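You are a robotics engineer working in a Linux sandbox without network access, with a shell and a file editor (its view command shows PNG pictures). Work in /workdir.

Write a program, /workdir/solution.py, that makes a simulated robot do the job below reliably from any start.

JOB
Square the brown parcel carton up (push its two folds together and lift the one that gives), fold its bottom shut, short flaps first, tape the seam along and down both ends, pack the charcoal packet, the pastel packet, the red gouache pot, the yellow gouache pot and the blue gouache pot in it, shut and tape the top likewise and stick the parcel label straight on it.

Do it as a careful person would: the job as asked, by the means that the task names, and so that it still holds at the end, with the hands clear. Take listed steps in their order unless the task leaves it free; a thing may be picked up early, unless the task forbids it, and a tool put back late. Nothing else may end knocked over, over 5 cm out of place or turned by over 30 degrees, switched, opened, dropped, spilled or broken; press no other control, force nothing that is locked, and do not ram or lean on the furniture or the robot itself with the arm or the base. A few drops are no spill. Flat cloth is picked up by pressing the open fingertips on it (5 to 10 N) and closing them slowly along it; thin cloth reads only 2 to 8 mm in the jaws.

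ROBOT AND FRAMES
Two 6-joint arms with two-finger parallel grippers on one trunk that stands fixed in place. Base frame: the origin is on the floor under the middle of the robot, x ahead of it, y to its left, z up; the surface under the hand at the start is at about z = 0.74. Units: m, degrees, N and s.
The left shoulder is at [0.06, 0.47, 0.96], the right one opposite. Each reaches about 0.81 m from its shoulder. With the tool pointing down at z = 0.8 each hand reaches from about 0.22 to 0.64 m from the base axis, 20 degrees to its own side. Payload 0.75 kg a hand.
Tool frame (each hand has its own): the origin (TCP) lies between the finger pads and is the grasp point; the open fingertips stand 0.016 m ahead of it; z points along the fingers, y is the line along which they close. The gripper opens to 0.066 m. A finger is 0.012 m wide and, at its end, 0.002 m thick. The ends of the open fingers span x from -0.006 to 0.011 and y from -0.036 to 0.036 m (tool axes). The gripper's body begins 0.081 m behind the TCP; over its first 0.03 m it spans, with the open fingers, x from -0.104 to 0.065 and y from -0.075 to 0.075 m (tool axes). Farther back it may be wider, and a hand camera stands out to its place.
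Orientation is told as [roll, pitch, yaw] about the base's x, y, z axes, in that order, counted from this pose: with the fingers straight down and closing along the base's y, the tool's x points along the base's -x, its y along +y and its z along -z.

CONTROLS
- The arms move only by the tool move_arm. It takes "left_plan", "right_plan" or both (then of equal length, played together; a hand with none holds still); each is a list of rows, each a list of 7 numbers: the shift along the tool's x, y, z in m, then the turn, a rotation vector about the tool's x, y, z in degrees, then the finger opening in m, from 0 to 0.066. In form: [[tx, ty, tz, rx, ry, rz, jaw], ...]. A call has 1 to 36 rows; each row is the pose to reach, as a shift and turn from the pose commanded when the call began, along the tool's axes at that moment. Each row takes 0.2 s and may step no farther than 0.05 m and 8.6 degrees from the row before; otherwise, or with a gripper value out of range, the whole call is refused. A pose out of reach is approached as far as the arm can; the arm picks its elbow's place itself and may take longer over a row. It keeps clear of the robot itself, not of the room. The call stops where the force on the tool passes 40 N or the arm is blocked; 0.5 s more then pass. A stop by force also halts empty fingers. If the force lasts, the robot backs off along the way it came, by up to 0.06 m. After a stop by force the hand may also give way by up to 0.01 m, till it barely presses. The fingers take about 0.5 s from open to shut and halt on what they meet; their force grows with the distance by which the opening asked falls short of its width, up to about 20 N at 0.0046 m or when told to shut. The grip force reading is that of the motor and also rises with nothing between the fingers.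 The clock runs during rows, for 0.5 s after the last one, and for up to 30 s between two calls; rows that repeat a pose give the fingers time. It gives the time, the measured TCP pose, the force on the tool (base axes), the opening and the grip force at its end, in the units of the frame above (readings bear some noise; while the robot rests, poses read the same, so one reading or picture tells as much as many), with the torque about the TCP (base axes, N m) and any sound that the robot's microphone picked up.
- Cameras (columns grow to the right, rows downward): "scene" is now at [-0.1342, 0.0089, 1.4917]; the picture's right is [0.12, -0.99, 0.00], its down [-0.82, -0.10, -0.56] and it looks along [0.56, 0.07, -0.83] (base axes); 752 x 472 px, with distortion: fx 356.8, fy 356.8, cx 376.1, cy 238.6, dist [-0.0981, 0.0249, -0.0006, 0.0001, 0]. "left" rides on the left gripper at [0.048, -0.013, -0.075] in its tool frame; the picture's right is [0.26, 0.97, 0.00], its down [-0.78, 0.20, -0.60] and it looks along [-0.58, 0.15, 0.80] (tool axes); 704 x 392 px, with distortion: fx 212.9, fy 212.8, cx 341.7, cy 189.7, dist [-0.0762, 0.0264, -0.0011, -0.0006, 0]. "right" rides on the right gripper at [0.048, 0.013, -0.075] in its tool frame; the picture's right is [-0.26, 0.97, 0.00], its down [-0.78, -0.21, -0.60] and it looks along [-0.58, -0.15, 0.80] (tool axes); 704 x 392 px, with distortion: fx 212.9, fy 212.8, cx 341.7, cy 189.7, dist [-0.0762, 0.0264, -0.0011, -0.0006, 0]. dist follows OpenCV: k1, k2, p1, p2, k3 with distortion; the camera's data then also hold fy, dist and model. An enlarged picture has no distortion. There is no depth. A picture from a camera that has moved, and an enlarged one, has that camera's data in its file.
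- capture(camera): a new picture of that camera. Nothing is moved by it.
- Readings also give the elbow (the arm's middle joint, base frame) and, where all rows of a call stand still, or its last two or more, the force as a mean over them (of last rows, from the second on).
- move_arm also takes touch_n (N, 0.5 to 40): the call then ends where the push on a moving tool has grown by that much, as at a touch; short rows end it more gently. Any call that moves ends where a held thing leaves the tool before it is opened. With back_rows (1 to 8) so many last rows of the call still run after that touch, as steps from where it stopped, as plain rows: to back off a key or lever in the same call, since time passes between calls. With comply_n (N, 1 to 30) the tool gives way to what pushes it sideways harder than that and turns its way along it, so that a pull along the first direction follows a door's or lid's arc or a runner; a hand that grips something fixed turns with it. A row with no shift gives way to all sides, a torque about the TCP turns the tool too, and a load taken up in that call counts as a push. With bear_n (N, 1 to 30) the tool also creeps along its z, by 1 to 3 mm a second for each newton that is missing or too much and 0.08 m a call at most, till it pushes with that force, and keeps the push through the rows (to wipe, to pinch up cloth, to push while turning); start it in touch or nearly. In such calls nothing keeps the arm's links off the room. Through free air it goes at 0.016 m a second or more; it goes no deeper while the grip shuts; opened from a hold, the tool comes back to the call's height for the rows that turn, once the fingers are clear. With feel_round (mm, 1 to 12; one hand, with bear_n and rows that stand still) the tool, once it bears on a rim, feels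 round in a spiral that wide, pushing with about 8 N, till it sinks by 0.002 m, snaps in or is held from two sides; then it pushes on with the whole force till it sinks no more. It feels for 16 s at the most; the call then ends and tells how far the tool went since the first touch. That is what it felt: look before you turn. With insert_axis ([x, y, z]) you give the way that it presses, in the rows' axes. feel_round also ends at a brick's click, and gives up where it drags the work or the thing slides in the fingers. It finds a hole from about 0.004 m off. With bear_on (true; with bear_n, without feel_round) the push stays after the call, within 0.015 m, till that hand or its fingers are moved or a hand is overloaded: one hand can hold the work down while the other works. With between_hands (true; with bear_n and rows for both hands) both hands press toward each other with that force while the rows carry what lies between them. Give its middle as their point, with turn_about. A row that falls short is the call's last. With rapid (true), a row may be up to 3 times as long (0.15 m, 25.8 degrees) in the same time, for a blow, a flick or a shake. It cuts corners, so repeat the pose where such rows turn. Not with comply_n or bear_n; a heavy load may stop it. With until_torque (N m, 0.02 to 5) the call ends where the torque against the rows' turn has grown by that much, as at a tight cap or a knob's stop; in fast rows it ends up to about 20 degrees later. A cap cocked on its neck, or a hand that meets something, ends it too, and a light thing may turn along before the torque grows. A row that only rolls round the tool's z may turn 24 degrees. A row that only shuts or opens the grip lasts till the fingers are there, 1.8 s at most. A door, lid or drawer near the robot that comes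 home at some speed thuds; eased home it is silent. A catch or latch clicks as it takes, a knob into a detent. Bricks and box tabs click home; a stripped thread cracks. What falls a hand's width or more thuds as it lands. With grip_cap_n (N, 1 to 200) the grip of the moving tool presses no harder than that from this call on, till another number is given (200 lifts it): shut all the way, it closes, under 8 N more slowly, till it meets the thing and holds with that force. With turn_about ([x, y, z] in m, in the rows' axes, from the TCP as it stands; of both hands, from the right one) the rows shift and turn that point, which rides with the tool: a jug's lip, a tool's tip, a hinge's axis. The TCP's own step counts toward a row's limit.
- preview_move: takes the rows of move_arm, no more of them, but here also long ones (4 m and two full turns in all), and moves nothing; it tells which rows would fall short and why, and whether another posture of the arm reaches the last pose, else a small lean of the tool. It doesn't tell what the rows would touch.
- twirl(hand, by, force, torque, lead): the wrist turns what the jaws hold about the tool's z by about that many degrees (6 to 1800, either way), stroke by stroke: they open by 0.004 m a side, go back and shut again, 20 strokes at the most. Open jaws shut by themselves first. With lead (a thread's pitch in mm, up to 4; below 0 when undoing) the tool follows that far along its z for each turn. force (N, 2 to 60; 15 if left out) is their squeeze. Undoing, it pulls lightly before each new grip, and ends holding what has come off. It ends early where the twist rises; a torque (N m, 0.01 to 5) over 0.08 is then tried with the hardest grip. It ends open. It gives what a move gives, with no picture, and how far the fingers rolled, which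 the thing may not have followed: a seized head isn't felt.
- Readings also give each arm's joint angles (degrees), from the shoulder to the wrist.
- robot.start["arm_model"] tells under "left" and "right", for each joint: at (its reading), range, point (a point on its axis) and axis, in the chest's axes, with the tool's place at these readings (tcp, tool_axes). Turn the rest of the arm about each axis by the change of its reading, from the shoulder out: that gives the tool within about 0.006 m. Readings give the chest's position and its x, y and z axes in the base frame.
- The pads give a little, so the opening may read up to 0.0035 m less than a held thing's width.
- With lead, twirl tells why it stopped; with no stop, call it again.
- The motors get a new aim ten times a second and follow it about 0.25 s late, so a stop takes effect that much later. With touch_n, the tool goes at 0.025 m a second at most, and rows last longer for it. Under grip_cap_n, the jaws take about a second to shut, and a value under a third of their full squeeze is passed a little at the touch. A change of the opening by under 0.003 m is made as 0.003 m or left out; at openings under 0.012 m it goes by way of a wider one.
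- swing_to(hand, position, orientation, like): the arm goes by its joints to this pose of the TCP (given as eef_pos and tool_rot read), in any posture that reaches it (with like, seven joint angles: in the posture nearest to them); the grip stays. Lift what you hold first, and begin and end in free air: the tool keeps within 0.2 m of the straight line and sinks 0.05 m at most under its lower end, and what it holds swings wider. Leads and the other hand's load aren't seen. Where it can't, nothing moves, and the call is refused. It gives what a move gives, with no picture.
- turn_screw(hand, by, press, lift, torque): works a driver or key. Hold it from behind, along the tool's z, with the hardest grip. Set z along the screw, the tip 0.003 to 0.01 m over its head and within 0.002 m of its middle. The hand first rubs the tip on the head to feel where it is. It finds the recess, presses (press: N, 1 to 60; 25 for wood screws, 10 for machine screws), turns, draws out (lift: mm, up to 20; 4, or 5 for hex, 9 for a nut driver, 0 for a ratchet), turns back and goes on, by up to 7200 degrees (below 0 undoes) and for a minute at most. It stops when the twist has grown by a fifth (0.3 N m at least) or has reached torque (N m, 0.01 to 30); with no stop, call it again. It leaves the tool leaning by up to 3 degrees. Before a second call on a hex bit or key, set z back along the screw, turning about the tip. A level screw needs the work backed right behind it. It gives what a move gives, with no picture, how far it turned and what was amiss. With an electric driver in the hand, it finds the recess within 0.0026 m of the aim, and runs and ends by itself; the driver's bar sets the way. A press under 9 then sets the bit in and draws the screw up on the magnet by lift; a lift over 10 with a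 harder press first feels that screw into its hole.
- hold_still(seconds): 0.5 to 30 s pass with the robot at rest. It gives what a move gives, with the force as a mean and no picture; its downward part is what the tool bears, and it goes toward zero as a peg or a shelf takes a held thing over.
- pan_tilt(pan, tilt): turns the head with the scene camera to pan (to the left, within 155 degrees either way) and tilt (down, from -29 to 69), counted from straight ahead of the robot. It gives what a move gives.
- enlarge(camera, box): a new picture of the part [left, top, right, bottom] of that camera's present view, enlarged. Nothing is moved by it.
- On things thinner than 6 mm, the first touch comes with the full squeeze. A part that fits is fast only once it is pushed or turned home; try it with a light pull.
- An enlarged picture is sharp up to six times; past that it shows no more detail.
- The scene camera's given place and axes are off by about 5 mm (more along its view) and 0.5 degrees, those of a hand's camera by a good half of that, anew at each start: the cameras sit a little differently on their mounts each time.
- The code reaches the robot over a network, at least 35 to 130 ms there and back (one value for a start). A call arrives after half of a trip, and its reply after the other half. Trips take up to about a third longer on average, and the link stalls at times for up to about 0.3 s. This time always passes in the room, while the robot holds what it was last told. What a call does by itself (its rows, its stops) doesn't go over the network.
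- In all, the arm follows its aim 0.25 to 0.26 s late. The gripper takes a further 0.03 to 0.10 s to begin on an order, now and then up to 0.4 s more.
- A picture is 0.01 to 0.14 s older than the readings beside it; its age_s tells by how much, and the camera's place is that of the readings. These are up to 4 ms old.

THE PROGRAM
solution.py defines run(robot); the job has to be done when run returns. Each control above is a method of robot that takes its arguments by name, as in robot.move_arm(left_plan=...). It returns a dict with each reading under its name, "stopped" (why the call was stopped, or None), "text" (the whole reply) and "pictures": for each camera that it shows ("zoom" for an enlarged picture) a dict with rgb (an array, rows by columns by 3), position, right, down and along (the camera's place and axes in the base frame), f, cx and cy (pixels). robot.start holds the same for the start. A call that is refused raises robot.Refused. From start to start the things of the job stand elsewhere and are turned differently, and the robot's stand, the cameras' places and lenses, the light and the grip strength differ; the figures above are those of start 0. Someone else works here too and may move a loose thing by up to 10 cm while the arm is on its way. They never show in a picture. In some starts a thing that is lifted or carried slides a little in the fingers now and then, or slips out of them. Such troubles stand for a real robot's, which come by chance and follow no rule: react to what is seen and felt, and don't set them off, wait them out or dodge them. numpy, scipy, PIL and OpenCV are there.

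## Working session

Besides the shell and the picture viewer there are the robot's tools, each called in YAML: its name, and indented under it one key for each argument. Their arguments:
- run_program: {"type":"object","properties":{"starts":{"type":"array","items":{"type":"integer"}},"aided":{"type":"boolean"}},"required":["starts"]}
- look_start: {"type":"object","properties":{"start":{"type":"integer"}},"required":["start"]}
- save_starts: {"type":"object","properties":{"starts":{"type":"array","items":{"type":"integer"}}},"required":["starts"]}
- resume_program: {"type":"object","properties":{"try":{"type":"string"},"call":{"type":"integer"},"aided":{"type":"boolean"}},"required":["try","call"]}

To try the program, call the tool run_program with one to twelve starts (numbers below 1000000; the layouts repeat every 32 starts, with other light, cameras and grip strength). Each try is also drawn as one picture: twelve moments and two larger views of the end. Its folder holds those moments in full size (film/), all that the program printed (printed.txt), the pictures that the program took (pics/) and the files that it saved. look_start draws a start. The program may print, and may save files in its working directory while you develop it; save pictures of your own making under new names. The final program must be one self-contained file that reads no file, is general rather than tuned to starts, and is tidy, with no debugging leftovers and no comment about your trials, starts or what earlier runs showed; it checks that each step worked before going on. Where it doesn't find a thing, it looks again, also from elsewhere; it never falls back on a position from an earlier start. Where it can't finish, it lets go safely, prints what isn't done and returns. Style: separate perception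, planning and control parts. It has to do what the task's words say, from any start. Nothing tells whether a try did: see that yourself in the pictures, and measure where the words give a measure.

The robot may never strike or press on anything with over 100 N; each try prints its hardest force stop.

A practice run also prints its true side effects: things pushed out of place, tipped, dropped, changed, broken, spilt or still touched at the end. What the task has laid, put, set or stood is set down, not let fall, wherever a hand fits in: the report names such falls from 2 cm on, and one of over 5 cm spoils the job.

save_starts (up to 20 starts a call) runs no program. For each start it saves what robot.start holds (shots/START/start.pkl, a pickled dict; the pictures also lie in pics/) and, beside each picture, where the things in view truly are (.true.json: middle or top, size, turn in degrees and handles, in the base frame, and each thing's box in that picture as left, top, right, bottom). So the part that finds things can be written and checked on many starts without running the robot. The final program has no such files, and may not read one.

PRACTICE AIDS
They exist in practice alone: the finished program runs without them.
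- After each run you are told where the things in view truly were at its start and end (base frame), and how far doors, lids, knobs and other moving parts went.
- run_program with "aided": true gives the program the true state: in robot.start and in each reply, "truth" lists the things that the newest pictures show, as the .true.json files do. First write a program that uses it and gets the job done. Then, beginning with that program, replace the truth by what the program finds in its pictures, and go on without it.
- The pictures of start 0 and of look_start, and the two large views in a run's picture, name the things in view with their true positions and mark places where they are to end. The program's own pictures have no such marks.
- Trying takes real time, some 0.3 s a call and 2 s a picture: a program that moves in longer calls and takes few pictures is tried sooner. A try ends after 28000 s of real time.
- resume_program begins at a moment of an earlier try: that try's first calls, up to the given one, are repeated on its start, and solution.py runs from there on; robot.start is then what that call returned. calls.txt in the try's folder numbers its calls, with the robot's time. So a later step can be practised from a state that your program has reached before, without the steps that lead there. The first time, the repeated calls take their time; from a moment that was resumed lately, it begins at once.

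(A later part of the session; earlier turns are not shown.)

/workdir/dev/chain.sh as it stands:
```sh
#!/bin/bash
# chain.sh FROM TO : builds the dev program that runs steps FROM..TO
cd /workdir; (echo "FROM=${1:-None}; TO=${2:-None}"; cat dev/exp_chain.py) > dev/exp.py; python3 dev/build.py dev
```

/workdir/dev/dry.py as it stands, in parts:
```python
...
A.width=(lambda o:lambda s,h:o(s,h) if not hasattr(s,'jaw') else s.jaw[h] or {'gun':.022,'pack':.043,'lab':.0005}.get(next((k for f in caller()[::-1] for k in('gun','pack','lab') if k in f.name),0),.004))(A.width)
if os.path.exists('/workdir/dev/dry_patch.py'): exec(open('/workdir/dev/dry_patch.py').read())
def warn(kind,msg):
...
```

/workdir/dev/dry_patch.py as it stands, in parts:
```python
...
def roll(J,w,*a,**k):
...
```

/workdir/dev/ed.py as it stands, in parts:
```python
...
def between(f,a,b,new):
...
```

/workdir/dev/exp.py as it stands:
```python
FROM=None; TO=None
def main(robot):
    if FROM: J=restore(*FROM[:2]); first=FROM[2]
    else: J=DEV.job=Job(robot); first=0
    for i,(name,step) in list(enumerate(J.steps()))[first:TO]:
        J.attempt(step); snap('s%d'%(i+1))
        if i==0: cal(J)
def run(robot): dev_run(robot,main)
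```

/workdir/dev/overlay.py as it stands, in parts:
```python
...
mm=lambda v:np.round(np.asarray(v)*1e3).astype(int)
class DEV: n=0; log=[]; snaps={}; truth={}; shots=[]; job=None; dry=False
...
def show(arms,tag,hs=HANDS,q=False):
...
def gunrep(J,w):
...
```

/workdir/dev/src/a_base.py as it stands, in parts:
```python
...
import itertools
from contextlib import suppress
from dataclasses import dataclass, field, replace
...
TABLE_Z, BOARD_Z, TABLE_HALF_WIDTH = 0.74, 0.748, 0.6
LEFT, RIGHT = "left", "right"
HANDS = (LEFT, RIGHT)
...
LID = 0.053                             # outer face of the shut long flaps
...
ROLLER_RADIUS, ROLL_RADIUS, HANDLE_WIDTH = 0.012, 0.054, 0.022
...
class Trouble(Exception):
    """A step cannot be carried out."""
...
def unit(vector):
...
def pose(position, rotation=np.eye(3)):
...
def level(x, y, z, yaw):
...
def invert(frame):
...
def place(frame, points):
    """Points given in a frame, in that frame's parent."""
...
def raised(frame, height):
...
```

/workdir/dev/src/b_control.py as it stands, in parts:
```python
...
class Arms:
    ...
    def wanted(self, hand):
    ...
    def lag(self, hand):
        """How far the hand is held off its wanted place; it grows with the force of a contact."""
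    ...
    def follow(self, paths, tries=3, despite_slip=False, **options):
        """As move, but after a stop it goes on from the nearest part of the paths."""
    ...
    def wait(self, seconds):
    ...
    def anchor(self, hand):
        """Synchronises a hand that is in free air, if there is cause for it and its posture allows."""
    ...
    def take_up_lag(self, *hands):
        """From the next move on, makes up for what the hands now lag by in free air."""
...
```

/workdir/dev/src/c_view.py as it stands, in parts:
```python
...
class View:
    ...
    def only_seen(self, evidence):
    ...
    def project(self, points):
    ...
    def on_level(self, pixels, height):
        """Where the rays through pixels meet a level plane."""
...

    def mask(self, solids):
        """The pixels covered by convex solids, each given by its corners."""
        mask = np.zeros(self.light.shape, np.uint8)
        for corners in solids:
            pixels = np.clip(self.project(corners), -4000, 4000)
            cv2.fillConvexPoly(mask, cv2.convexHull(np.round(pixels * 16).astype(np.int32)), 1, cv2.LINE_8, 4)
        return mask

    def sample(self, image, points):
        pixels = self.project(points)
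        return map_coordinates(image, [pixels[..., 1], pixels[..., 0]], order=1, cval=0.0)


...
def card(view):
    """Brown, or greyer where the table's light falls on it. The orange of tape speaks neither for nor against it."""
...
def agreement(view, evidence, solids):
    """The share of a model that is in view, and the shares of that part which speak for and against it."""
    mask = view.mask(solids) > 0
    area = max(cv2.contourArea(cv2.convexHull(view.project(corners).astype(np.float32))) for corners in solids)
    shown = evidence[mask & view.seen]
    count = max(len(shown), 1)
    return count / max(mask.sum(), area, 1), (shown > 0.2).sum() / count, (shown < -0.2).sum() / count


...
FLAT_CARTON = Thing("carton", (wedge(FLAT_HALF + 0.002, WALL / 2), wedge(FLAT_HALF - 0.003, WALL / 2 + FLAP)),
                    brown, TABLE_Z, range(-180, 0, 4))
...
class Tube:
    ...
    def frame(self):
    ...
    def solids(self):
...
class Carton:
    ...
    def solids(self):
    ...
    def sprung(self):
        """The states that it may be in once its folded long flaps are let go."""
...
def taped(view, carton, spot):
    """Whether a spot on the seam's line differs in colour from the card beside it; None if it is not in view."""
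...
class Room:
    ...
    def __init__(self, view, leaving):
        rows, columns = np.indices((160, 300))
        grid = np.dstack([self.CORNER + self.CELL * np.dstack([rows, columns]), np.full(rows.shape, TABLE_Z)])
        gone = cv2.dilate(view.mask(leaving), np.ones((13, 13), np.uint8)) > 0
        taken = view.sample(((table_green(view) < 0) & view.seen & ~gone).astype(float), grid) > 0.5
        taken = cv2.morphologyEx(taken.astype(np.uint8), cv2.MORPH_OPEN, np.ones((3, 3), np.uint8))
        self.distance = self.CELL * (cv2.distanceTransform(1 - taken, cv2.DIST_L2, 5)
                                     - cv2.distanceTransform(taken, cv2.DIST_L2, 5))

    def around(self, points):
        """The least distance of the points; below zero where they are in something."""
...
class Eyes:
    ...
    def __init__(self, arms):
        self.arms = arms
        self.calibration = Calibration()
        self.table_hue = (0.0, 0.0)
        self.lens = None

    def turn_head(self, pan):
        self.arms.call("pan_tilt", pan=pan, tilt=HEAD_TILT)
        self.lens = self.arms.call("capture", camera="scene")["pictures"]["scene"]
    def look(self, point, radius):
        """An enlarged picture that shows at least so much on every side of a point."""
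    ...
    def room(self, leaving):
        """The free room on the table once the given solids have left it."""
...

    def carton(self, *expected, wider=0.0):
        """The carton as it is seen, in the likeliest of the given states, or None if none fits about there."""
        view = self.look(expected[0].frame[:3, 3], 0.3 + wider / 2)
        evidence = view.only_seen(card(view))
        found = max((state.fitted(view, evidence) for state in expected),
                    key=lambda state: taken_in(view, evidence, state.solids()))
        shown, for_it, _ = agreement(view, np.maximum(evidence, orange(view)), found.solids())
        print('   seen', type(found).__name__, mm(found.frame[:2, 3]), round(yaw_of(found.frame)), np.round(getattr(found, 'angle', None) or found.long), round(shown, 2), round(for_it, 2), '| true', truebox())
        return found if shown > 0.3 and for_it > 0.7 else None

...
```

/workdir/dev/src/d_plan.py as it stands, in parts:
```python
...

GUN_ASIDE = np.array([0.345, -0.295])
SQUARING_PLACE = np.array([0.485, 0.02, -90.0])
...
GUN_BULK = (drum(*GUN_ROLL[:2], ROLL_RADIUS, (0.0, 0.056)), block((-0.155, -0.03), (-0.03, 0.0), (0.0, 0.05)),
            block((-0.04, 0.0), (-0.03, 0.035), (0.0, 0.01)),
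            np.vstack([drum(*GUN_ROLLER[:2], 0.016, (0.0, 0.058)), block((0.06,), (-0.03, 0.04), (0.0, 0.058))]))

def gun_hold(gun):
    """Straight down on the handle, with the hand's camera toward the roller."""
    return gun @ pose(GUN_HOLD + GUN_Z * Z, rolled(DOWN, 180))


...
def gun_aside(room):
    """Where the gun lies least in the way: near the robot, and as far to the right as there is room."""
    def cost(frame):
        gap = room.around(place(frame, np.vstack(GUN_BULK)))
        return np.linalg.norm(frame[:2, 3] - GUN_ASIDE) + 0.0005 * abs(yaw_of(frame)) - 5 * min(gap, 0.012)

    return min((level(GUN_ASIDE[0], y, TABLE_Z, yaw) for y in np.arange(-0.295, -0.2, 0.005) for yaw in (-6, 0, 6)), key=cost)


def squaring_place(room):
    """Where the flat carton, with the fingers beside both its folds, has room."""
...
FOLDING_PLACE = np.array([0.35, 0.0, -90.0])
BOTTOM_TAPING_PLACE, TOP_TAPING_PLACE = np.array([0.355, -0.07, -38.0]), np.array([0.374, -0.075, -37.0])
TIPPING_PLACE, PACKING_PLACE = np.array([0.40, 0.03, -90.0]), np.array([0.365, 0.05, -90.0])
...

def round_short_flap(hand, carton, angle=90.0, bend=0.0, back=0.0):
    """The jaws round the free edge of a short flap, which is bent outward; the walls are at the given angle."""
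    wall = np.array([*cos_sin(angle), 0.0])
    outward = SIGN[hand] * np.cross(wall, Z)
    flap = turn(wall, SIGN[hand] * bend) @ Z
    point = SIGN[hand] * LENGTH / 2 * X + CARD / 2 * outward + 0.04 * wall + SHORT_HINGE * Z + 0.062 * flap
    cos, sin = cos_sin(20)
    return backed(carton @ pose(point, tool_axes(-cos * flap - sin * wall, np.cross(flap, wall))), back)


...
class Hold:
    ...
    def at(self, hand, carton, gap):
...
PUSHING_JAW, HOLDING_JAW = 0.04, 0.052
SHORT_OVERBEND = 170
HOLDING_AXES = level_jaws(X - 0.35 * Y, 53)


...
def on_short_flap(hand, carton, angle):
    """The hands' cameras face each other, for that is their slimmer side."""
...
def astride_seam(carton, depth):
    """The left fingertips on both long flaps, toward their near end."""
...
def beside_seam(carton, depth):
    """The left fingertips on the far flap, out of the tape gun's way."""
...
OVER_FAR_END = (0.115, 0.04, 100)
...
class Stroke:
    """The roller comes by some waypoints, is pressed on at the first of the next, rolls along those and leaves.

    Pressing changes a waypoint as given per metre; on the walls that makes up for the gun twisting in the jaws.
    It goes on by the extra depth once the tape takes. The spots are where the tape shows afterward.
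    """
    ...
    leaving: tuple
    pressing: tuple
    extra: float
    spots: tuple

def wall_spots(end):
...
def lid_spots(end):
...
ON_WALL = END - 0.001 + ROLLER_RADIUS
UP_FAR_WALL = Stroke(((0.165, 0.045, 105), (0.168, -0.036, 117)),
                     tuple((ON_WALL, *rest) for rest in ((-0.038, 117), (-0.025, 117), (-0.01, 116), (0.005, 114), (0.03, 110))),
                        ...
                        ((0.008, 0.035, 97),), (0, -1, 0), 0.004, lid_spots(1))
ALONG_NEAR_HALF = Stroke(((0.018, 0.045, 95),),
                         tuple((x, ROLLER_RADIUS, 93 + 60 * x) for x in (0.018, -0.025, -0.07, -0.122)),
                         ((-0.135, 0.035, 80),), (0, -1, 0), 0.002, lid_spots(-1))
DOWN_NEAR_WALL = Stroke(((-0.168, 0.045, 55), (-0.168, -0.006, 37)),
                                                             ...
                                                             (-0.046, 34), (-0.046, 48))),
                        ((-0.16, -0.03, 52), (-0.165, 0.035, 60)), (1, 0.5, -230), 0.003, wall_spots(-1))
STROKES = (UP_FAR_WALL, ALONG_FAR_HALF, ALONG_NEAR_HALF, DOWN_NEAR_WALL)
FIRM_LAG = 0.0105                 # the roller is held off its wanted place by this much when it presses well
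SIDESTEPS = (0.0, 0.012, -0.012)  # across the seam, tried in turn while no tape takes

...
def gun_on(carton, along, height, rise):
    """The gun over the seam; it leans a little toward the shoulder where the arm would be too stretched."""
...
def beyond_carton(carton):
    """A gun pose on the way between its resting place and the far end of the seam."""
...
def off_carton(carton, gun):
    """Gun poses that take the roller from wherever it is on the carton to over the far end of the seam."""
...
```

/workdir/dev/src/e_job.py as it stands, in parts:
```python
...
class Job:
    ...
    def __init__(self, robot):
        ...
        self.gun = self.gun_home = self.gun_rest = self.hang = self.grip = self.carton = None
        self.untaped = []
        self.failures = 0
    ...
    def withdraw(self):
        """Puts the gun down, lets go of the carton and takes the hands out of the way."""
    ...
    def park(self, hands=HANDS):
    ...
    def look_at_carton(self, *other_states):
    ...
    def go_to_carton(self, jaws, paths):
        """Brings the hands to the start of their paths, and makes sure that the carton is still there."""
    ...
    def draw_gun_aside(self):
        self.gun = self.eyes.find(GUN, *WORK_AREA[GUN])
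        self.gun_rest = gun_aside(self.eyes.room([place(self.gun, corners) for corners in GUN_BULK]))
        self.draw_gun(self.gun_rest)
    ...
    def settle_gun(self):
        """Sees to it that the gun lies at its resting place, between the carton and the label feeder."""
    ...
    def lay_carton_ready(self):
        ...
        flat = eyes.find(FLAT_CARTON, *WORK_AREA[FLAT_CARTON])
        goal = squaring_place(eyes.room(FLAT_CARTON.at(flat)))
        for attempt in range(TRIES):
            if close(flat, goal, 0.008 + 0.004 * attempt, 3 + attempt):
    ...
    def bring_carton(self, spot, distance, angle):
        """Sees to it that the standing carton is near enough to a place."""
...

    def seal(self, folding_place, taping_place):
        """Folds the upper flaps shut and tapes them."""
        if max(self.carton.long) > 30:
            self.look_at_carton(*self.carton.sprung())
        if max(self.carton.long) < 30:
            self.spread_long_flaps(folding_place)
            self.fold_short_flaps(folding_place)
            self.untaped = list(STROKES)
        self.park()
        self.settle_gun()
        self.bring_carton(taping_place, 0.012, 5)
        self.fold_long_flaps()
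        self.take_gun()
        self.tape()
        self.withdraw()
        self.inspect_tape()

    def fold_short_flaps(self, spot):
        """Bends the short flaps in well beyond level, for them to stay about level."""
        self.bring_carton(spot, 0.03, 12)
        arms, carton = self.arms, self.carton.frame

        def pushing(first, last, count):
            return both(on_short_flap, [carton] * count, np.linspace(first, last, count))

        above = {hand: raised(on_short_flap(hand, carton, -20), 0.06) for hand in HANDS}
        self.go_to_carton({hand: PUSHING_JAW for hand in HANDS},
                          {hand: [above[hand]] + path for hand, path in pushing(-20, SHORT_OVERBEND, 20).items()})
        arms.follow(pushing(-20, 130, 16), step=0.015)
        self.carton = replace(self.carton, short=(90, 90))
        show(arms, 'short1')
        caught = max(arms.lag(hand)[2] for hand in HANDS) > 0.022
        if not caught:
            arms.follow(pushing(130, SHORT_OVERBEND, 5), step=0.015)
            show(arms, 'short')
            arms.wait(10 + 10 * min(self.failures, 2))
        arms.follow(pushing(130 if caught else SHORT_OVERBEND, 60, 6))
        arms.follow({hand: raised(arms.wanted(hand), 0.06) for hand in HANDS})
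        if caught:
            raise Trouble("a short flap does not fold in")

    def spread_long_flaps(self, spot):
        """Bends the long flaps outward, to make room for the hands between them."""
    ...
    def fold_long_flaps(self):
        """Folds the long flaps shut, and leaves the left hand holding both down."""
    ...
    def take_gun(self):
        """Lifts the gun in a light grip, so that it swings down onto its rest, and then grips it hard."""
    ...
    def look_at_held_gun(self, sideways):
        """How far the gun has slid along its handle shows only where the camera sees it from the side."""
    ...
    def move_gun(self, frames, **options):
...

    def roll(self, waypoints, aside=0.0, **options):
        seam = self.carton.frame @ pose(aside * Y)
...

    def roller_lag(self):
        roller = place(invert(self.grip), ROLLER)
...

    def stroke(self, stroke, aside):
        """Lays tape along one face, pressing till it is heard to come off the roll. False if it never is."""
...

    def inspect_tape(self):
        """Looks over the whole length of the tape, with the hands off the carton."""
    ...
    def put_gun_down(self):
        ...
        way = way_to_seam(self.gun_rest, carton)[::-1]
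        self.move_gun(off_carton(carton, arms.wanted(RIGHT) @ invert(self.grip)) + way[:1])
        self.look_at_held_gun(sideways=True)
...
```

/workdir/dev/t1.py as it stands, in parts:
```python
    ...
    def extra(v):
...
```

```bash
cd /workdir; head -30 dev/src/a_base.py; cat dev/exp_chain.py; cat > /tmp/e1.py <<'EOF'
import sys; sys.path.insert(0,'/workdir/dev'); from ed import *
# 1. short flaps
between(J,'    def seal(self, folding_place, taping_place):','    def spread_long_flaps','''    def seal(self, folding_place, taping_place):
        """Folds the upper flaps shut and tapes them."""
        if max(self.carton.long) > 30:
            self.look_at_carton(*self.carton.sprung())
        if max(self.carton.long) < 30:
            self.fold_short_flaps(folding_place)
            self.untaped, self.rips = {stroke: np.zeros(3) for stroke in STROKES}, Counter()
        self.park()
        self.settle_gun()
        self.bring_carton(clear_of_gun(taping_place, self.gun), 0.012, 5)
        self.fold_long_flaps()
        self.take_gun()
        self.tape()
        self.withdraw()
        self.inspect_tape()

    def fold_short_flaps(self, spot):
        """Bends the short flaps in well beyond level, for them to stay about level."""
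        self.bring_carton(spot, 0.03, 12)
        arms, carton = self.arms, self.carton.frame
        catches = {hand: 0 for hand in HANDS}

        def pushing(first, last):
            angles = np.linspace(first, last, abs(last - first) // 10 + 1)
            return {hand: [on_short_flap(hand, carton @ pose(FLAP_SIDESTEPS[catches[hand]] * Y), angle) for angle in angles]
                    for hand in HANDS}

        self.go_to_carton({hand: PUSHING_JAW for hand in HANDS},
                          {hand: [raised(path[0], 0.06)] + path for hand, path in pushing(-20, SHORT_OVERBEND).items()})
        arms.follow(pushing(-20, 50), step=0.015)
        self.carton = replace(self.carton, short=(90, 90))
        while True:
            arms.follow(pushing(50, 140), step=0.015)
            show(arms, 'short1')
            caught = [hand for hand in HANDS if arms.lag(hand)[2] > 0.02]
            if not caught:
                arms.follow(pushing(140, SHORT_OVERBEND), step=0.015)
                show(arms, 'short')
                arms.wait(10 + 10 * min(self.failures, 2))
                arms.follow(pushing(SHORT_OVERBEND, 140))
            arms.follow(pushing(140, 50))
            if not caught or any(catches[hand] + 1 == len(FLAP_SIDESTEPS) for hand in caught):
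                break
            catches.update({hand: catches[hand] + 1 for hand in caught})
        arms.follow({hand: raised(arms.wanted(hand), 0.06) for hand in HANDS})
        if caught:
            raise Trouble("a short flap does not fold in")

''')
sub(P,'SHORT_OVERBEND = 170\n','SHORT_OVERBEND = 170\nFLAP_SIDESTEPS = (-0.003, -0.011, 0.005)  # across the carton, tried in turn while a hand catches on a long flap\n')
# 2. backdrop
sub(C,'''        self.lens = None

''','''        self.lens = None
        self.backdrop = None

''')
between(C,'    def carton(self, *expected, wider=0.0):','        found = max((state','''    def learn_backdrop(self, carton):
        """Notes what looks like card beside the carton, which has the given solids."""
        view = self.look(np.array([0.5, 0.0, TABLE_Z]), 0.6)
        alike = cv2.dilate((card(view) > -0.5).astype(np.uint8), np.ones((3, 3), np.uint8))
        self.backdrop = view, (alike > view.mask(carton, 6)).astype(np.float32)

    def carton(self, *expected, wider=0.0, behind=()):
        """The carton as it is seen, in the likeliest of the given states, or None if none fits about there."""
        view = self.look(expected[0].frame[:3, 3], 0.3 + wider / 2)
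        whole, alike = self.backdrop
        table = view.on_level(np.dstack(np.indices(view.seen.shape)[::-1]), TABLE_Z)
        view.seen &= (whole.sample(alike, table) < 0.5) & (view.mask(behind, 6) == 0)
        evidence = view.only_seen(card(view))
''')
between(C,'    def mask(self, solids):','    def sample(','''    def mask(self, solids, margin=0):
        """The pixels covered by convex solids, each given by its corners, and so many more all round."""
        mask = np.zeros(self.light.shape, np.uint8)
        for corners in solids:
            pixels = np.clip(self.project(corners), -4000, 4000)
            cv2.fillConvexPoly(mask, cv2.convexHull(np.round(pixels * 16).astype(np.int32)), 1, cv2.LINE_8, 4)
        return cv2.dilate(mask, np.ones((2 * margin + 1,) * 2, np.uint8)) if margin else mask

''')
sub(C,'''    mask = view.mask(solids)
    rim = (cv2.dilate(mask, np.ones((15, 15), np.uint8)) > cv2.dilate(mask, np.ones((5, 5), np.uint8))) & view.seen
''','''    rim = (view.mask(solids, 7) > view.mask(solids, 2)) & view.seen
''')
sub(C,'gone = cv2.dilate(view.mask(leaving), np.ones((13, 13), np.uint8)) > 0','gone = view.mask(leaving, 6) > 0')
sub(J,'''        goal = squaring_place(eyes.room(FLAT_CARTON.at(flat)))
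''','''        eyes.learn_backdrop(FLAT_CARTON.at(flat))
        goal = squaring_place(eyes.room(FLAT_CARTON.at(flat)))
''')
# 3. places
sub(P,'np.array([0.355, -0.07, -38.0]), np.array([0.374, -0.075, -37.0])','np.array([0.355, -0.062, -38.0]), np.array([0.374, -0.067, -37.0])')
sub(P,'''def round_short_flap(''','''def clear_of_gun(spot, gun):
    """A place for the carton, moved to the left by as much as the gun lies to the left of its best place."""
    return spot + [0.0, np.clip(gun[1, 3] - GUN_ASIDE[1], 0.0, 0.02), 0.0]


def round_short_flap(''')
sub(P,'GUN_ASIDE = np.array([0.345, -0.295])','GUN_ASIDE = np.array([0.345, -0.305])')
sub(P,'np.arange(-0.295, -0.2, 0.005)','np.arange(GUN_ASIDE[1], -0.2, 0.005)')
# 4./5. strokes
between(P,'UP_FAR_WALL = Stroke(','ALONG_NEAR_HALF = ','''UP_FAR_WALL = Stroke(((0.165, 0.045, 105), (0.168, -0.034, 119)),
                     tuple((ON_WALL, height, np.interp(height, [0.0, 0.03], [120, 112]))
                           for height in (-0.034, -0.046, -0.012, -0.027, 0.002, -0.013, 0.012, 0.0, 0.03)),
                     (OVER_FAR_END,), (-1, 0.35, 220), 0.04, 0.008, wall_spots(1))
ALONG_FAR_HALF = Stroke(((0.09, 0.045, 100),),
                        tuple((x, ROLLER_RADIUS, 97 + 30 * x) for x in (0.09, 0.106, 0.09, 0.07, 0.04, 0.008)),
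                        ((0.008, 0.035, 97),), (0, -1, 0), 0.024, 0.004, lid_spots(1))
''')
sub(P,'((-0.135, 0.035, 80),), (0, -1, 0), 0.002,','((-0.135, 0.035, 80),), (0, -1, 0), 0.024, 0.002,')
sub(P,'(1, 0.5, -230), 0.003,','(1, 0.5, -230), 0.04, 0.003,')
sub(P,'''    pressing: tuple
    extra: float''','''    pressing: tuple
    deepest: float
    extra: float''')
sub(P,'''    It goes on by the extra depth once the tape takes. The spots are where the tape shows afterward.''',
'''    It goes on till the tape takes or to the deepest, and then by the extra. The spots are where the tape shows after.''')
between(J,'    def roll(self, waypoints','    def roller_lag','''    def roll(self, waypoints, shift, **options):
        seam = self.carton.frame @ pose(shift)
        self.move_gun([gun_on(seam, *waypoint) for waypoint in waypoints], **options)

    def held_gun_frame(self):
        return self.arms.wanted(RIGHT) @ invert(self.grip)

''')
between(J,'    def stroke(self, stroke, aside):','    def inspect_tape','''    def stroke(self, stroke, shift):
        """Lays tape along one face, pressing till it is heard to come off the roll. Gives how often it is."""
        arms, pressing, rolling = self.arms, np.array(stroke.pressing, float), np.array(stroke.rolling)
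        normal = unit(self.carton.frame[:3, :3] @ (pressing[0] * -X if pressing[0] else Z))
        self.roll(stroke.coming, shift, step=0.015)
        arms.anchor(RIGHT)
        self.look_at_held_gun(sideways=False)
        depth, heard = -0.016, arms.sounds.count("rip")
        self.roll([stroke.coming[-1], rolling[0] + depth * pressing], shift, step=0.01, hold=1)
        arms.take_up_lag(RIGHT)
        while True:
            depth += np.clip(0.5 * (FIRM_LAG - self.roller_lag() @ normal), 0.003, 0.005)
            self.roll([rolling[0] + depth * pressing], shift, step=0.005, hold=1)
            if depth > stroke.deepest or arms.sounds.count("rip") > heard or self.roller_lag() @ normal > FIRM_LAG:
                break
        depth += stroke.extra
        leaving = stroke.leaving
        for waypoint in rolling:
            self.roll([waypoint + depth * pressing], shift, step=0.007, angle=3)
            if waypoint[1] < 0.02: rep = gunrep(self, waypoint + depth * pressing)
            if np.linalg.norm(np.cross(self.roller_lag(), normal)) > SNAGGED_LAG:
                print('  !! SNAG', DEV.n, mm(self.roller_lag()))
                leaving = stroke.coming[::-1]
                break
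            depth += np.clip(FIRM_LAG - self.roller_lag() @ normal, 0.0, 0.002)
        print(rep, 'depth', mm(depth), 'rips', arms.sounds.count('rip') - heard, 'shift', mm(shift))
        self.roll(leaving, shift, step=0.012)
        return arms.sounds.count("rip") - heard

    def tape(self):
        """Tapes the seam that the left hand holds shut, and goes again over what is seen to have stayed bare."""
        arms, eyes = self.arms, self.eyes
        misses, astride = Counter(), True
        for _ in SIDESTEPS:
            self.look_at_held_gun(sideways=True)
            self.carton = eyes.carton(self.carton, behind=gun_bulk(self.held_gun_frame())) or self.carton
            carton = self.carton.frame
            for stroke in [stroke for stroke in STROKES if stroke in self.untaped]:
                if stroke in STROKES[2:] and astride:
                    if ALONG_FAR_HALF in self.untaped:
                        break
                    arms.follow({LEFT: [astride_seam(carton, -0.02), beside_seam(carton, -0.02), beside_seam(carton, 0.016)]},
                                step=0.015)
                    astride = False
                rips = self.stroke(stroke, self.untaped[stroke] + SIDESTEPS[misses[stroke]] * Y)
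                self.rips[stroke] += rips
                misses[stroke] += not rips
                if rips and self.rips[stroke] > 1:
                    del self.untaped[stroke]
            self.move_gun(off_carton(carton, self.held_gun_frame()) + [beyond_carton(carton)])
            self.review_tape(eyes.look(place(carton, LID * Z), 0.17), STROKES[1:])
            if not self.untaped:
                return

    def review_tape(self, view, strokes):
        """Notes which of the strokes a picture shows to be done, and shifts the others toward their bare spots."""
        for stroke in strokes:
            shown = [taped(view, self.carton.frame, spot) for spot in stroke.spots]
            print('   tape', STROKES.index(stroke), ''.join({None: '?', True: '#', False: '.'}[s] for s in shown))
            bare = [spot for spot, covered in zip(stroke.spots, shown) if covered is False]
            if bare:
                self.untaped[stroke] = np.clip(np.mean(bare, axis=0) - np.mean(stroke.spots, axis=0), -0.008, 0.008)
            elif None not in shown:
                self.untaped.pop(stroke, None)

''')
sub(J,'off_carton(carton, arms.wanted(RIGHT) @ invert(self.grip)) + way[:1]','off_carton(carton, self.held_gun_frame()) + way[:1]')
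sub(J,'self.untaped = []','self.untaped, self.rips = {}, Counter()')
sub(J,'self.eyes.room([place(self.gun, corners) for corners in GUN_BULK])','self.eyes.room(gun_bulk(self.gun))')
sub(P,'''def gun_hold(gun):''','''def gun_bulk(gun):
    return [place(gun, corners) for corners in GUN_BULK]


def gun_hold(gun):''')
sub(P,'''gap = room.around(place(frame, np.vstack(GUN_BULK)))''','''gap = room.around(np.vstack(gun_bulk(frame)))''')
sub(P,'''SIDESTEPS = (0.0, 0.012, -0.012)''','''SNAGGED_LAG = 0.018               # and by this much along the face when it is caught on an edge
SIDESTEPS = (0.0, 0.012, -0.012)''')
sub(A,'from contextlib','from collections import Counter\nfrom contextlib')
EOF
python3 /tmp/e1.py; dev/chain.sh; python3 dev/dry.py '!|TROUBLE|Error|== s' | grep -v float64 | tail -30; cat dev/dry_patch.py
```

```text
"""Squares a flat carton up, tapes its bottom, packs it, tapes its top and labels it.

Parts: measures, geometry, control (Arms), perception (Eyes), planning (hand poses) and the job.
Lengths are in metres and angles in degrees. Poses are 4 x 4 matrices in the base frame.
"""
import itertools
from contextlib import suppress
from dataclasses import dataclass, field, replace
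from functools import partial

import cv2
import numpy as np
from scipy.ndimage import map_coordinates
from scipy.optimize import least_squares, minimize
from scipy.spatial.transform import Rotation

# ======================================================================================
# Measures
# ======================================================================================

TABLE_Z, BOARD_Z, TABLE_HALF_WIDTH = 0.74, 0.748, 0.6
LEFT, RIGHT = "left", "right"
HANDS = (LEFT, RIGHT)
JAW_OPEN = 0.066
FULL_GRIP, SWINGING_GRIP, GENTLE_GRIP = 200, 12.5, 8
FINGERTIP = np.array([0.003, 0.0, 0.015])  # midway between the ends of the fingers, in the tool frame

# Carton frame: origin amid the walls, x along the seam, z toward the flaps being worked on.
LENGTH, WIDTH, WALL, FLAP, CARD = 0.24, 0.17, 0.10, 0.085, 0.004
END = LENGTH / 2 + CARD                 # outer face of an end wall
def main(robot):
    if FROM: J=restore(*FROM[:2]); first=FROM[2]
    else: J=DEV.job=Job(robot); first=0
    for i,(name,step) in list(enumerate(J.steps()))[first:TO]:
        J.attempt(step); snap('s%d'%(i+1))
        if i==0: cal(J)
def run(robot): dev_run(robot,main)
== s1 @26 t=0.0
== s2 @38 t=0.0
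== s3 @75 t=0.0
   ! left q3min 49 in carry_by_flaps:1905 arms.follow(both(round_short_flap, frames[-1:], [90], [10], 
   ! right q3min 49 in carry_by_flaps:1905 arms.follow(both(round_short_flap, frames[-1:], [90], [10], 
   ! left q3min 49 in carry_by_flaps:1906 self.park()
   ! right q3min 49 in carry_by_flaps:1906 self.park()
== s4 @88 t=0.0
   ! left glides 13 mm from carton in carry_by_walls:1931 self.park()
   ! hands 13 mm apart in fold_long_flaps:2032 arms.follow(paths, step=0.015, tries=1)
   ! hands 14 mm apart in fold_long_flaps:2036 arms.follow({LEFT: [on_long_flap(LEFT, carton, 90, 0.008), a
   ! right glides 18 mm from carton in take_gun:2103 return self.move_gun(way_to_seam(self.gun, carton))
ERROR TypeError("_carton() got an unexpected keyword argument 'behind'")
 t 353
S.taped=lambda *a:True
_roll=S.Job.roll
def roll(J,w,*a,**k):
    _roll(J,w,*a,**k)
    if np.linalg.norm(J.roller_lag())>.009: J.arms.sounds.append('rip')
S.Job.roll=roll
_loc=S.locate
S.locate=lambda v,t,near,reach:S.level(*{'c':(.528,.525),'p':(.456,.481),'r':(.338,.28),'y':(.291,.434),'b':(.379,.434)}[t.name[0]],t.foot,-59) if t in S.GOODS else _loc(v,t,near,reach)
S.fit_carton=lambda v,e,model,start,b:model(np.array(start,float))
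def _carton(s,*ex,wider=0):
    names=[f.name for f in caller()]
    return ex[1] if len(ex)>1 and ('stand_up' in names or 'tip_over' in names) else ex[0]
S.Eyes.carton=_carton
S.Arms.lag=lambda s,h:(S.SIGN[h]*.01*S.DEV.job.carton.frame[:3,0] if any(f.name=='carry_by_walls' for f in caller()) else np.zeros(3))
_lcr=S.locate
def _l2(v,t,near,reach):
    if t is S.GUN and reach==.16: return S.level(.38,-.22,.74,10)
    return _lcr(v,t,near,reach)
S.locate=_l2
S.Eyes.sheet=lambda s,c:np.zeros(3)
_lag=S.Arms.lag
S.Arms.lag=lambda s,h:(S.SIGN[h]*.011*S.DEV.job.carton.flat[:3,0] if any(f.name=='squeezed' for f in caller()) else _lag(s,h))
```

```bash
cd /workdir; sed -i 's/def _carton(s,\*ex,wider=0):/def _carton(s,*ex,wider=0,behind=()):/' dev/dry_patch.py; python3 dev/dry.py '!|TROUBLE|Error|ERROR|== s' | grep -v float64 | tail -32; sed -n 1,30p dev/rep.py
```

```text
   ! right q3min 49 in carry_by_flaps:1906 self.park()
== s4 @88 t=0.0
   ! left glides 13 mm from carton in carry_by_walls:1931 self.park()
   ! hands 13 mm apart in fold_long_flaps:2032 arms.follow(paths, step=0.015, tries=1)
   ! hands 14 mm apart in fold_long_flaps:2036 arms.follow({LEFT: [on_long_flap(LEFT, carton, 90, 0.008), a
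   ! right glides 18 mm from carton in take_gun:2103 return self.move_gun(way_to_seam(self.gun, carton))
   ! right q3min 49 in tape:2178 rips = self.stroke(stroke, self.untaped[stroke] + SIDESTEPS[
   ! right q3min 49 in tape:2183 self.move_gun(off_carton(carton, self.held_gun_frame()) + [b
   ! right glides 16 mm from carton in tape:2183 self.move_gun(off_carton(carton, self.held_gun_frame()) + [b
   ! right glides 18 mm from carton in put_gun_down:2217 self.move_gun(off_carton(carton, self.held_gun_frame()) + wa
   ! right glides 18 mm from carton in put_gun_down:2219 self.move_gun(way)
   ! right over deck z 0.840 in put_gun_down:2225 arms.follow({RIGHT: lowering}, step=0.012)
   ! right over deck z 0.840 in grip:467 self.move({}, jaws=jaws, hold=3 if force is None else 7, **o
   ! right over deck z 0.840 in let_go_of_gun:1799 self.arms.follow({RIGHT: raised(self.arms.wanted(RIGHT), np.
== s5 @221 t=0.0
== s6 @254 t=0.0
== s7 @266 t=0.0
   ! left glides 19 mm from carton in go_to_carton:1723 self.reach(paths)
   ! right glides 19 mm from carton in go_to_carton:1723 self.reach(paths)
== s8 @273 t=0.0
== s9 @289 t=0.0
== s10 @305 t=0.0
== s11 @319 t=0.0
== s12 @333 t=0.0
== s13 @346 t=0.0
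== s14 @482 t=0.0
== s15 @508 t=0.0
   ! right q3min 49 in lay_label:2255 arms.follow({RIGHT: raised(frames[0], 0.06) @ grip})
   ! right q3min 49 in lay_label:2257 arms.follow({RIGHT: raised(frames[0], height) @ grip}, step=
== s16 @527 t=0.0
== s17 @546 t=0.0
 t 1177
"""rep.py run start from to: wanted / hand-measured / true roller per call (carton frame, height over lid)"""
from ds import *
import re
r,s,a,b=map(int,sys.argv[1:5]); C=None
d='/workdir/runs/%03d_start%d/'%(r,s); rows=pickle.load(open(d+'log.pkl','rb'))
o=[l for f in [d+'out.txt']+sorted(glob.glob('/workdir/runs/*_start%d/out.txt'%s))[::-1] for l in open(f) if l.startswith('cal')]
off=np.array([float(x) for x in re.findall(r'\[([^\]]*)\]',o[0])[3].split()])
for i,(n,name,kw,rp,w) in enumerate(rows[:-1]):
    T={t['name'].replace('brown parcel ',''):t for t in rp.get('truth',[])}
    if 'carton inside' in T: t=T['carton inside']; C=level(*t['top'][:2],.876 if t['top'][2]>.88 else .793,wrap(t['yaw']+45,180)-45)
    if a<=n<=b and name=='move_arm' and 'red tape gun' in T:
        M=corrected(RIGHT,pose(rp['right_eef_pos'],Rotation.from_euler('xyz',rp['right_tool_rot'],degrees=True).as_matrix()@DOWN),np.delete(rp['right_joint angles'],2),off)
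        t=T['red tape gun']; like=M@invert(gun_grip()); c=np.array(t['centre']); R=Rotation.align_vectors([np.array(t['handles'][0])-c,like[:3,1]],[[-.094,-.0165,0],Y],weights=[np.inf,1])[0].as_matrix()
        L=invert(C)@pose(c-GUN_Z*R[:,2],R); W=invert(C)@rows[i+1][4][RIGHT]@invert(gun_grip()); H=invert(C)@like
        ri=lambda L:round(np.degrees(np.arctan2(-L[2,0],L[0,0])))
        print(n,*mm(place(W,ROLLER)-LID*Z),ri(W),'|',*mm(place(H,ROLLER)-LID*Z),ri(H),'|',*mm(place(L,ROLLER)-LID*Z),ri(L),'b',*mm(C[:2,3]),round(yaw_of(C)),rp.get('heard') or '')
```

run_program:
  starts: [5,6,14,0,1,2,4,7,10,13]
  aided: true

```text
start 5: the program ran to its end; ended at 1458 s after 698 calls; force stops 0; side effects: none; picture: runs/067_start5/film.png
truly, at the start (base frame, m): charcoal packet middle [0.528, 0.525, 0.76], turned -59.0 degrees; brown parcel carton inside top [0.344, 0.167, 0.828], turned -107.0 degrees; pastel packet middle [0.456, 0.481, 0.759], turned -59.0 degrees; red gouache pot middle [0.338, 0.357, 0.774], turned -59.0 degrees; yellow gouache pot middle [0.291, 0.434, 0.774], turned -59.0 degrees; blue gouache pot middle [0.379, 0.434, 0.774], turned -59.0 degrees; parcel label middle [0.418, -0.401, 0.815], turned -92.0 degrees; brown parcel carton back bottom flap middle [0.248, 0.018, 0.752], turned to 0.0 degrees (shut 90.0, open 0.0); brown parcel carton back wall middle [0.338, -0.009, 0.752], turned to 178.0 degrees (shut 90.0, open 0.0); brown parcel carton back top flap middle [0.428, -0.036, 0.752], turned to 0.0 degrees (shut 90.0, open 0.0); brown parcel carton front bottom flap middle [0.297, 0.181, 0.742], turned to 0.0 degrees (shut 90.0, open 0.0); brown parcel carton left bottom flap middle [0.311, 0.213, 0.749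], turned to 0.0 degrees (shut 90.0, open 0.0); brown parcel carton left wall middle [0.397, 0.187, 0.749], turned to 2.0 degrees (shut 90.0, open 0.0); brown parcel carton front top flap middle [0.477, 0.127, 0.742], turned to 0.0 degrees (shut 90.0, open 0.0); brown parcel carton left top flap middle [0.483, 0.161, 0.749], turned to 0.0 degrees (shut 90.0, open 0.0); parcel goods board middle [0.421, 0.46, 0.744], turned -59.0 degrees
truly, at the end (base frame, m): brown parcel carton middle [0.428, -0.002, 0.792], turned -104.0 degrees; charcoal packet middle [0.362, 0.071, 0.759], turned -13.0 degrees; brown parcel carton inside top [0.344, 0.018, 0.748], turned -104.0 degrees; pastel packet middle [0.335, -0.031, 0.758], turned -16.0 degrees; red gouache pot middle [0.398, 0.006, 0.769], turned -73.0 degrees; yellow gouache pot middle [0.353, 0.018, 0.769], turned -73.0 degrees; blue gouache pot middle [0.289, 0.039, 0.765], turned -106.0 degrees; parcel label middle [0.383, 0.003, 0.845], turned -14.0 degrees; parcel goods board middle [0.421, 0.46, 0.744], turned -59.0 degrees; brown parcel carton left top flap middle [0.362, 0.097, 0.839], turned to 90.0 degrees (shut 90.0, open 0.0); brown parcel carton right top flap middle [0.326, -0.057, 0.839], turned to 90.0 degrees (shut 90.0, open 0.0); brown parcel carton left wall middle [0.373, 0.138, 0.792], turned to 91.2 degrees (shut 90.0, open 0.0); red tape gun middle [0.414, -0.252, 0.769], turned 0.0 degrees; brown parcel carton right wall middle [0.315, -0.098, 0.792], turned to 91.2 degrees (shut 90.0, open 0.0); label feeder middle [0.445, -0.402, 0.777], turned -92.0 degrees; brown parcel carton front top flap middle [0.386, 0.008, 0.843], turned to 90.2 degrees (shut 90.0, open 0.0)
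truly, parts that move: brown parcel carton back bottom flap turns from 90 (shut) to 0 (open) degrees: 0 at the start, 0 to 90.4 on the way, 90 at the end; brown parcel carton back wall turns from 90 (shut) to 0 (open) degrees: 178 at the start, 45 to 178 on the way, 88.8 at the end; brown parcel carton back top flap turns from 90 (shut) to 0 (open) degrees: 0 at the start, -55.8 to 90.3 on the way, 90 at the end; brown parcel carton front bottom flap turns from 90 (shut) to 0 (open) degrees: 0 at the start, 0 to 90.4 on the way, 90 at the end; brown parcel carton left bottom flap turns from 90 (shut) to 0 (open) degrees: 0 at the start, -8.7 to 157.1 on the way, 89.7 at the end; brown parcel carton left wall turns from 90 (shut) to 0 (open) degrees: 2 at the start, 2 to 135 on the way, 91.2 at the end; brown parcel carton front top flap turns from 90 (shut) to 0 (open) degrees: 0 at the start, -59.4 to 90.3 on the way, 90.2 at the end; brown parcel carton left top flap turns from 90 (shut) to 0 (open) degrees: 0 at the start, -8.6 to 141.5 on the way, 90 at the end

start 6: the program ran to its end; ended at 1596 s after 764 calls; force stops 0; side effects: none; picture: runs/067_start6/film.png
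truly, at the start (base frame, m): brown parcel carton middle [0.37, 0.084, 0.742], turned -67.0 degrees; charcoal packet middle [0.494, 0.353, 0.76], turned -87.0 degrees; brown parcel carton inside top [0.329, 0.067, 0.828], turned -67.0 degrees; pastel packet middle [0.409, 0.348, 0.759], turned -87.0 degrees; red gouache pot middle [0.246, 0.295, 0.774], turned -87.0 degrees; yellow gouache pot middle [0.242, 0.385, 0.774], turned -87.0 degrees; blue gouache pot middle [0.319, 0.344, 0.774], turned -87.0 degrees; parcel label middle [0.413, -0.478, 0.815], turned -77.0 degrees; brown parcel carton back bottom flap middle [0.351, -0.109, 0.752], turned to 0.0 degrees (shut 90.0, open 0.0); brown parcel carton front bottom flap middle [0.284, 0.047, 0.742], turned to 0.0 degrees (shut 90.0, open 0.0); brown parcel carton back wall middle [0.437, -0.072, 0.752], turned to 178.0 degrees (shut 90.0, open 0.0); brown parcel carton left bottom flap middle [0.273, 0.081, 0.749], turned to 0.0 degrees (shut 90.0, open 0.0); brown parcel carton left wall middle [0.356, 0.117, 0.749], turned to 2.0 degrees (shut 90.0, open 0.0); brown parcel carton back top flap middle [0.523, -0.035, 0.752], turned to 0.0 degrees (shut 90.0, open 0.0); brown parcel carton front top flap middle [0.456, 0.121, 0.742], turned to 0.0 degrees (shut 90.0, open 0.0); brown parcel carton left top flap middle [0.439, 0.152, 0.749], turned to 0.0 degrees (shut 90.0, open 0.0)
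truly, at the end (base frame, m): brown parcel carton middle [0.437, -0.009, 0.792], turned -105.0 degrees; charcoal packet middle [0.367, 0.065, 0.759], turned -19.0 degrees; brown parcel carton inside top [0.353, 0.013, 0.748], turned -105.0 degrees; pastel packet middle [0.338, -0.036, 0.758], turned -19.0 degrees; red gouache pot middle [0.399, -0.003, 0.77], turned 28.0 degrees; yellow gouache pot middle [0.353, 0.013, 0.769], turned -102.0 degrees; blue gouache pot middle [0.303, 0.028, 0.769], turned -102.0 degrees; parcel label middle [0.394, -0.002, 0.845], turned -15.0 degrees; parcel goods board middle [0.369, 0.346, 0.744], turned -87.0 degrees; brown parcel carton left top flap middle [0.373, 0.092, 0.839], turned to 89.9 degrees (shut 90.0, open 0.0); red tape gun middle [0.359, -0.284, 0.769], turned -1.0 degrees; brown parcel carton left wall middle [0.385, 0.133, 0.792], turned to 91.2 degrees (shut 90.0, open 0.0); brown parcel carton right top flap middle [0.334, -0.061, 0.839], turned to 89.9 degrees (shut 90.0, open 0.0); brown parcel carton right wall middle [0.322, -0.102, 0.792], turned to 91.2 degrees (shut 90.0, open 0.0); label feeder middle [0.438, -0.472, 0.777], turned -77.0 degrees; brown parcel carton front top flap middle [0.395, 0.002, 0.843], turned to 90.2 degrees (shut 90.0, open 0.0)
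truly, parts that move: brown parcel carton back bottom flap turns from 90 (shut) to 0 (open) degrees: 0 at the start, 0 to 90.4 on the way, 90 at the end; brown parcel carton front bottom flap turns from 90 (shut) to 0 (open) degrees: 0 at the start, 0 to 90.4 on the way, 90 at the end; brown parcel carton back wall turns from 90 (shut) to 0 (open) degrees: 178 at the start, 45 to 178 on the way, 88.8 at the end; brown parcel carton left bottom flap turns from 90 (shut) to 0 (open) degrees: 0 at the start, -8.8 to 157.4 on the way, 89.7 at the end; brown parcel carton left wall turns from 90 (shut) to 0 (open) degrees: 2 at the start, 2 to 135 on the way, 91.2 at the end; brown parcel carton back top flap turns from 90 (shut) to 0 (open) degrees: 0 at the start, -55 to 90.3 on the way, 90.1 at the end; brown parcel carton front top flap turns from 90 (shut) to 0 (open) degrees: 0 at the start, -58.5 to 90.3 on the way, 90.2 at the end; brown parcel carton left top flap turns from 90 (shut) to 0 (open) degrees: 0 at the start, -8.3 to 141.6 on the way, 89.9 at the end

start 14: the program ran to its end; ended at 1497 s after 718 calls; force stops 0; side effects: none; picture: runs/067_start14/film.png
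truly, at the start (base frame, m): brown parcel carton middle [0.31, 0.098, 0.742], turned -73.0 degrees; charcoal packet middle [0.27, 0.429, 0.76], turned 84.0 degrees; brown parcel carton inside top [0.267, 0.086, 0.828], turned -73.0 degrees; pastel packet middle [0.354, 0.42, 0.759], turned 84.0 degrees; red gouache pot middle [0.523, 0.449, 0.774], turned 84.0 degrees; yellow gouache pot middle [0.514, 0.359, 0.774], turned 84.0 degrees; blue gouache pot middle [0.444, 0.411, 0.774], turned 84.0 degrees; parcel label middle [0.381, -0.469, 0.815], turned -97.0 degrees; brown parcel carton back wall middle [0.359, -0.064, 0.752], turned to 178.0 degrees (shut 90.0, open 0.0); brown parcel carton back bottom flap middle [0.269, -0.091, 0.752], turned to 0.0 degrees (shut 90.0, open 0.0); brown parcel carton front bottom flap middle [0.22, 0.072, 0.742], turned to 0.0 degrees (shut 90.0, open 0.0); brown parcel carton left wall middle [0.3, 0.132, 0.749], turned to 2.0 degrees (shut 90.0, open 0.0); brown parcel carton left bottom flap middle [0.214, 0.106, 0.749], turned to 0.0 degrees (shut 90.0, open 0.0); brown parcel carton back top flap middle [0.448, -0.038, 0.752], turned to 0.0 degrees (shut 90.0, open 0.0); brown parcel carton front top flap middle [0.4, 0.125, 0.742], turned to 0.0 degrees (shut 90.0, open 0.0); brown parcel carton left top flap middle [0.386, 0.158, 0.749], turned to 0.0 degrees (shut 90.0, open 0.0)
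truly, at the end (base frame, m): brown parcel carton middle [0.434, -0.003, 0.792], turned -104.0 degrees; charcoal packet middle [0.369, 0.071, 0.759], turned 166.0 degrees; brown parcel carton inside top [0.35, 0.018, 0.748], turned -104.0 degrees; pastel packet middle [0.339, -0.03, 0.758], turned -15.0 degrees; red gouache pot middle [0.4, 0.007, 0.769], turned 67.0 degrees; yellow gouache pot middle [0.35, 0.019, 0.769], turned 68.0 degrees; blue gouache pot middle [0.3, 0.034, 0.769], turned 67.0 degrees; parcel label middle [0.393, 0.004, 0.845], turned -15.0 degrees; parcel goods board middle [0.394, 0.416, 0.744], turned 84.0 degrees; brown parcel carton left top flap middle [0.369, 0.096, 0.839], turned to 90.0 degrees (shut 90.0, open 0.0); red tape gun middle [0.359, -0.308, 0.769], turned -1.0 degrees; brown parcel carton left wall middle [0.381, 0.138, 0.792], turned to 91.1 degrees (shut 90.0, open 0.0); brown parcel carton right top flap middle [0.332, -0.057, 0.839], turned to 90.0 degrees (shut 90.0, open 0.0); brown parcel carton right wall middle [0.32, -0.098, 0.792], turned to 91.1 degrees (shut 90.0, open 0.0); label feeder middle [0.407, -0.473, 0.777], turned -97.0 degrees; brown parcel carton front top flap middle [0.393, 0.007, 0.843], turned to 90.2 degrees (shut 90.0, open 0.0)
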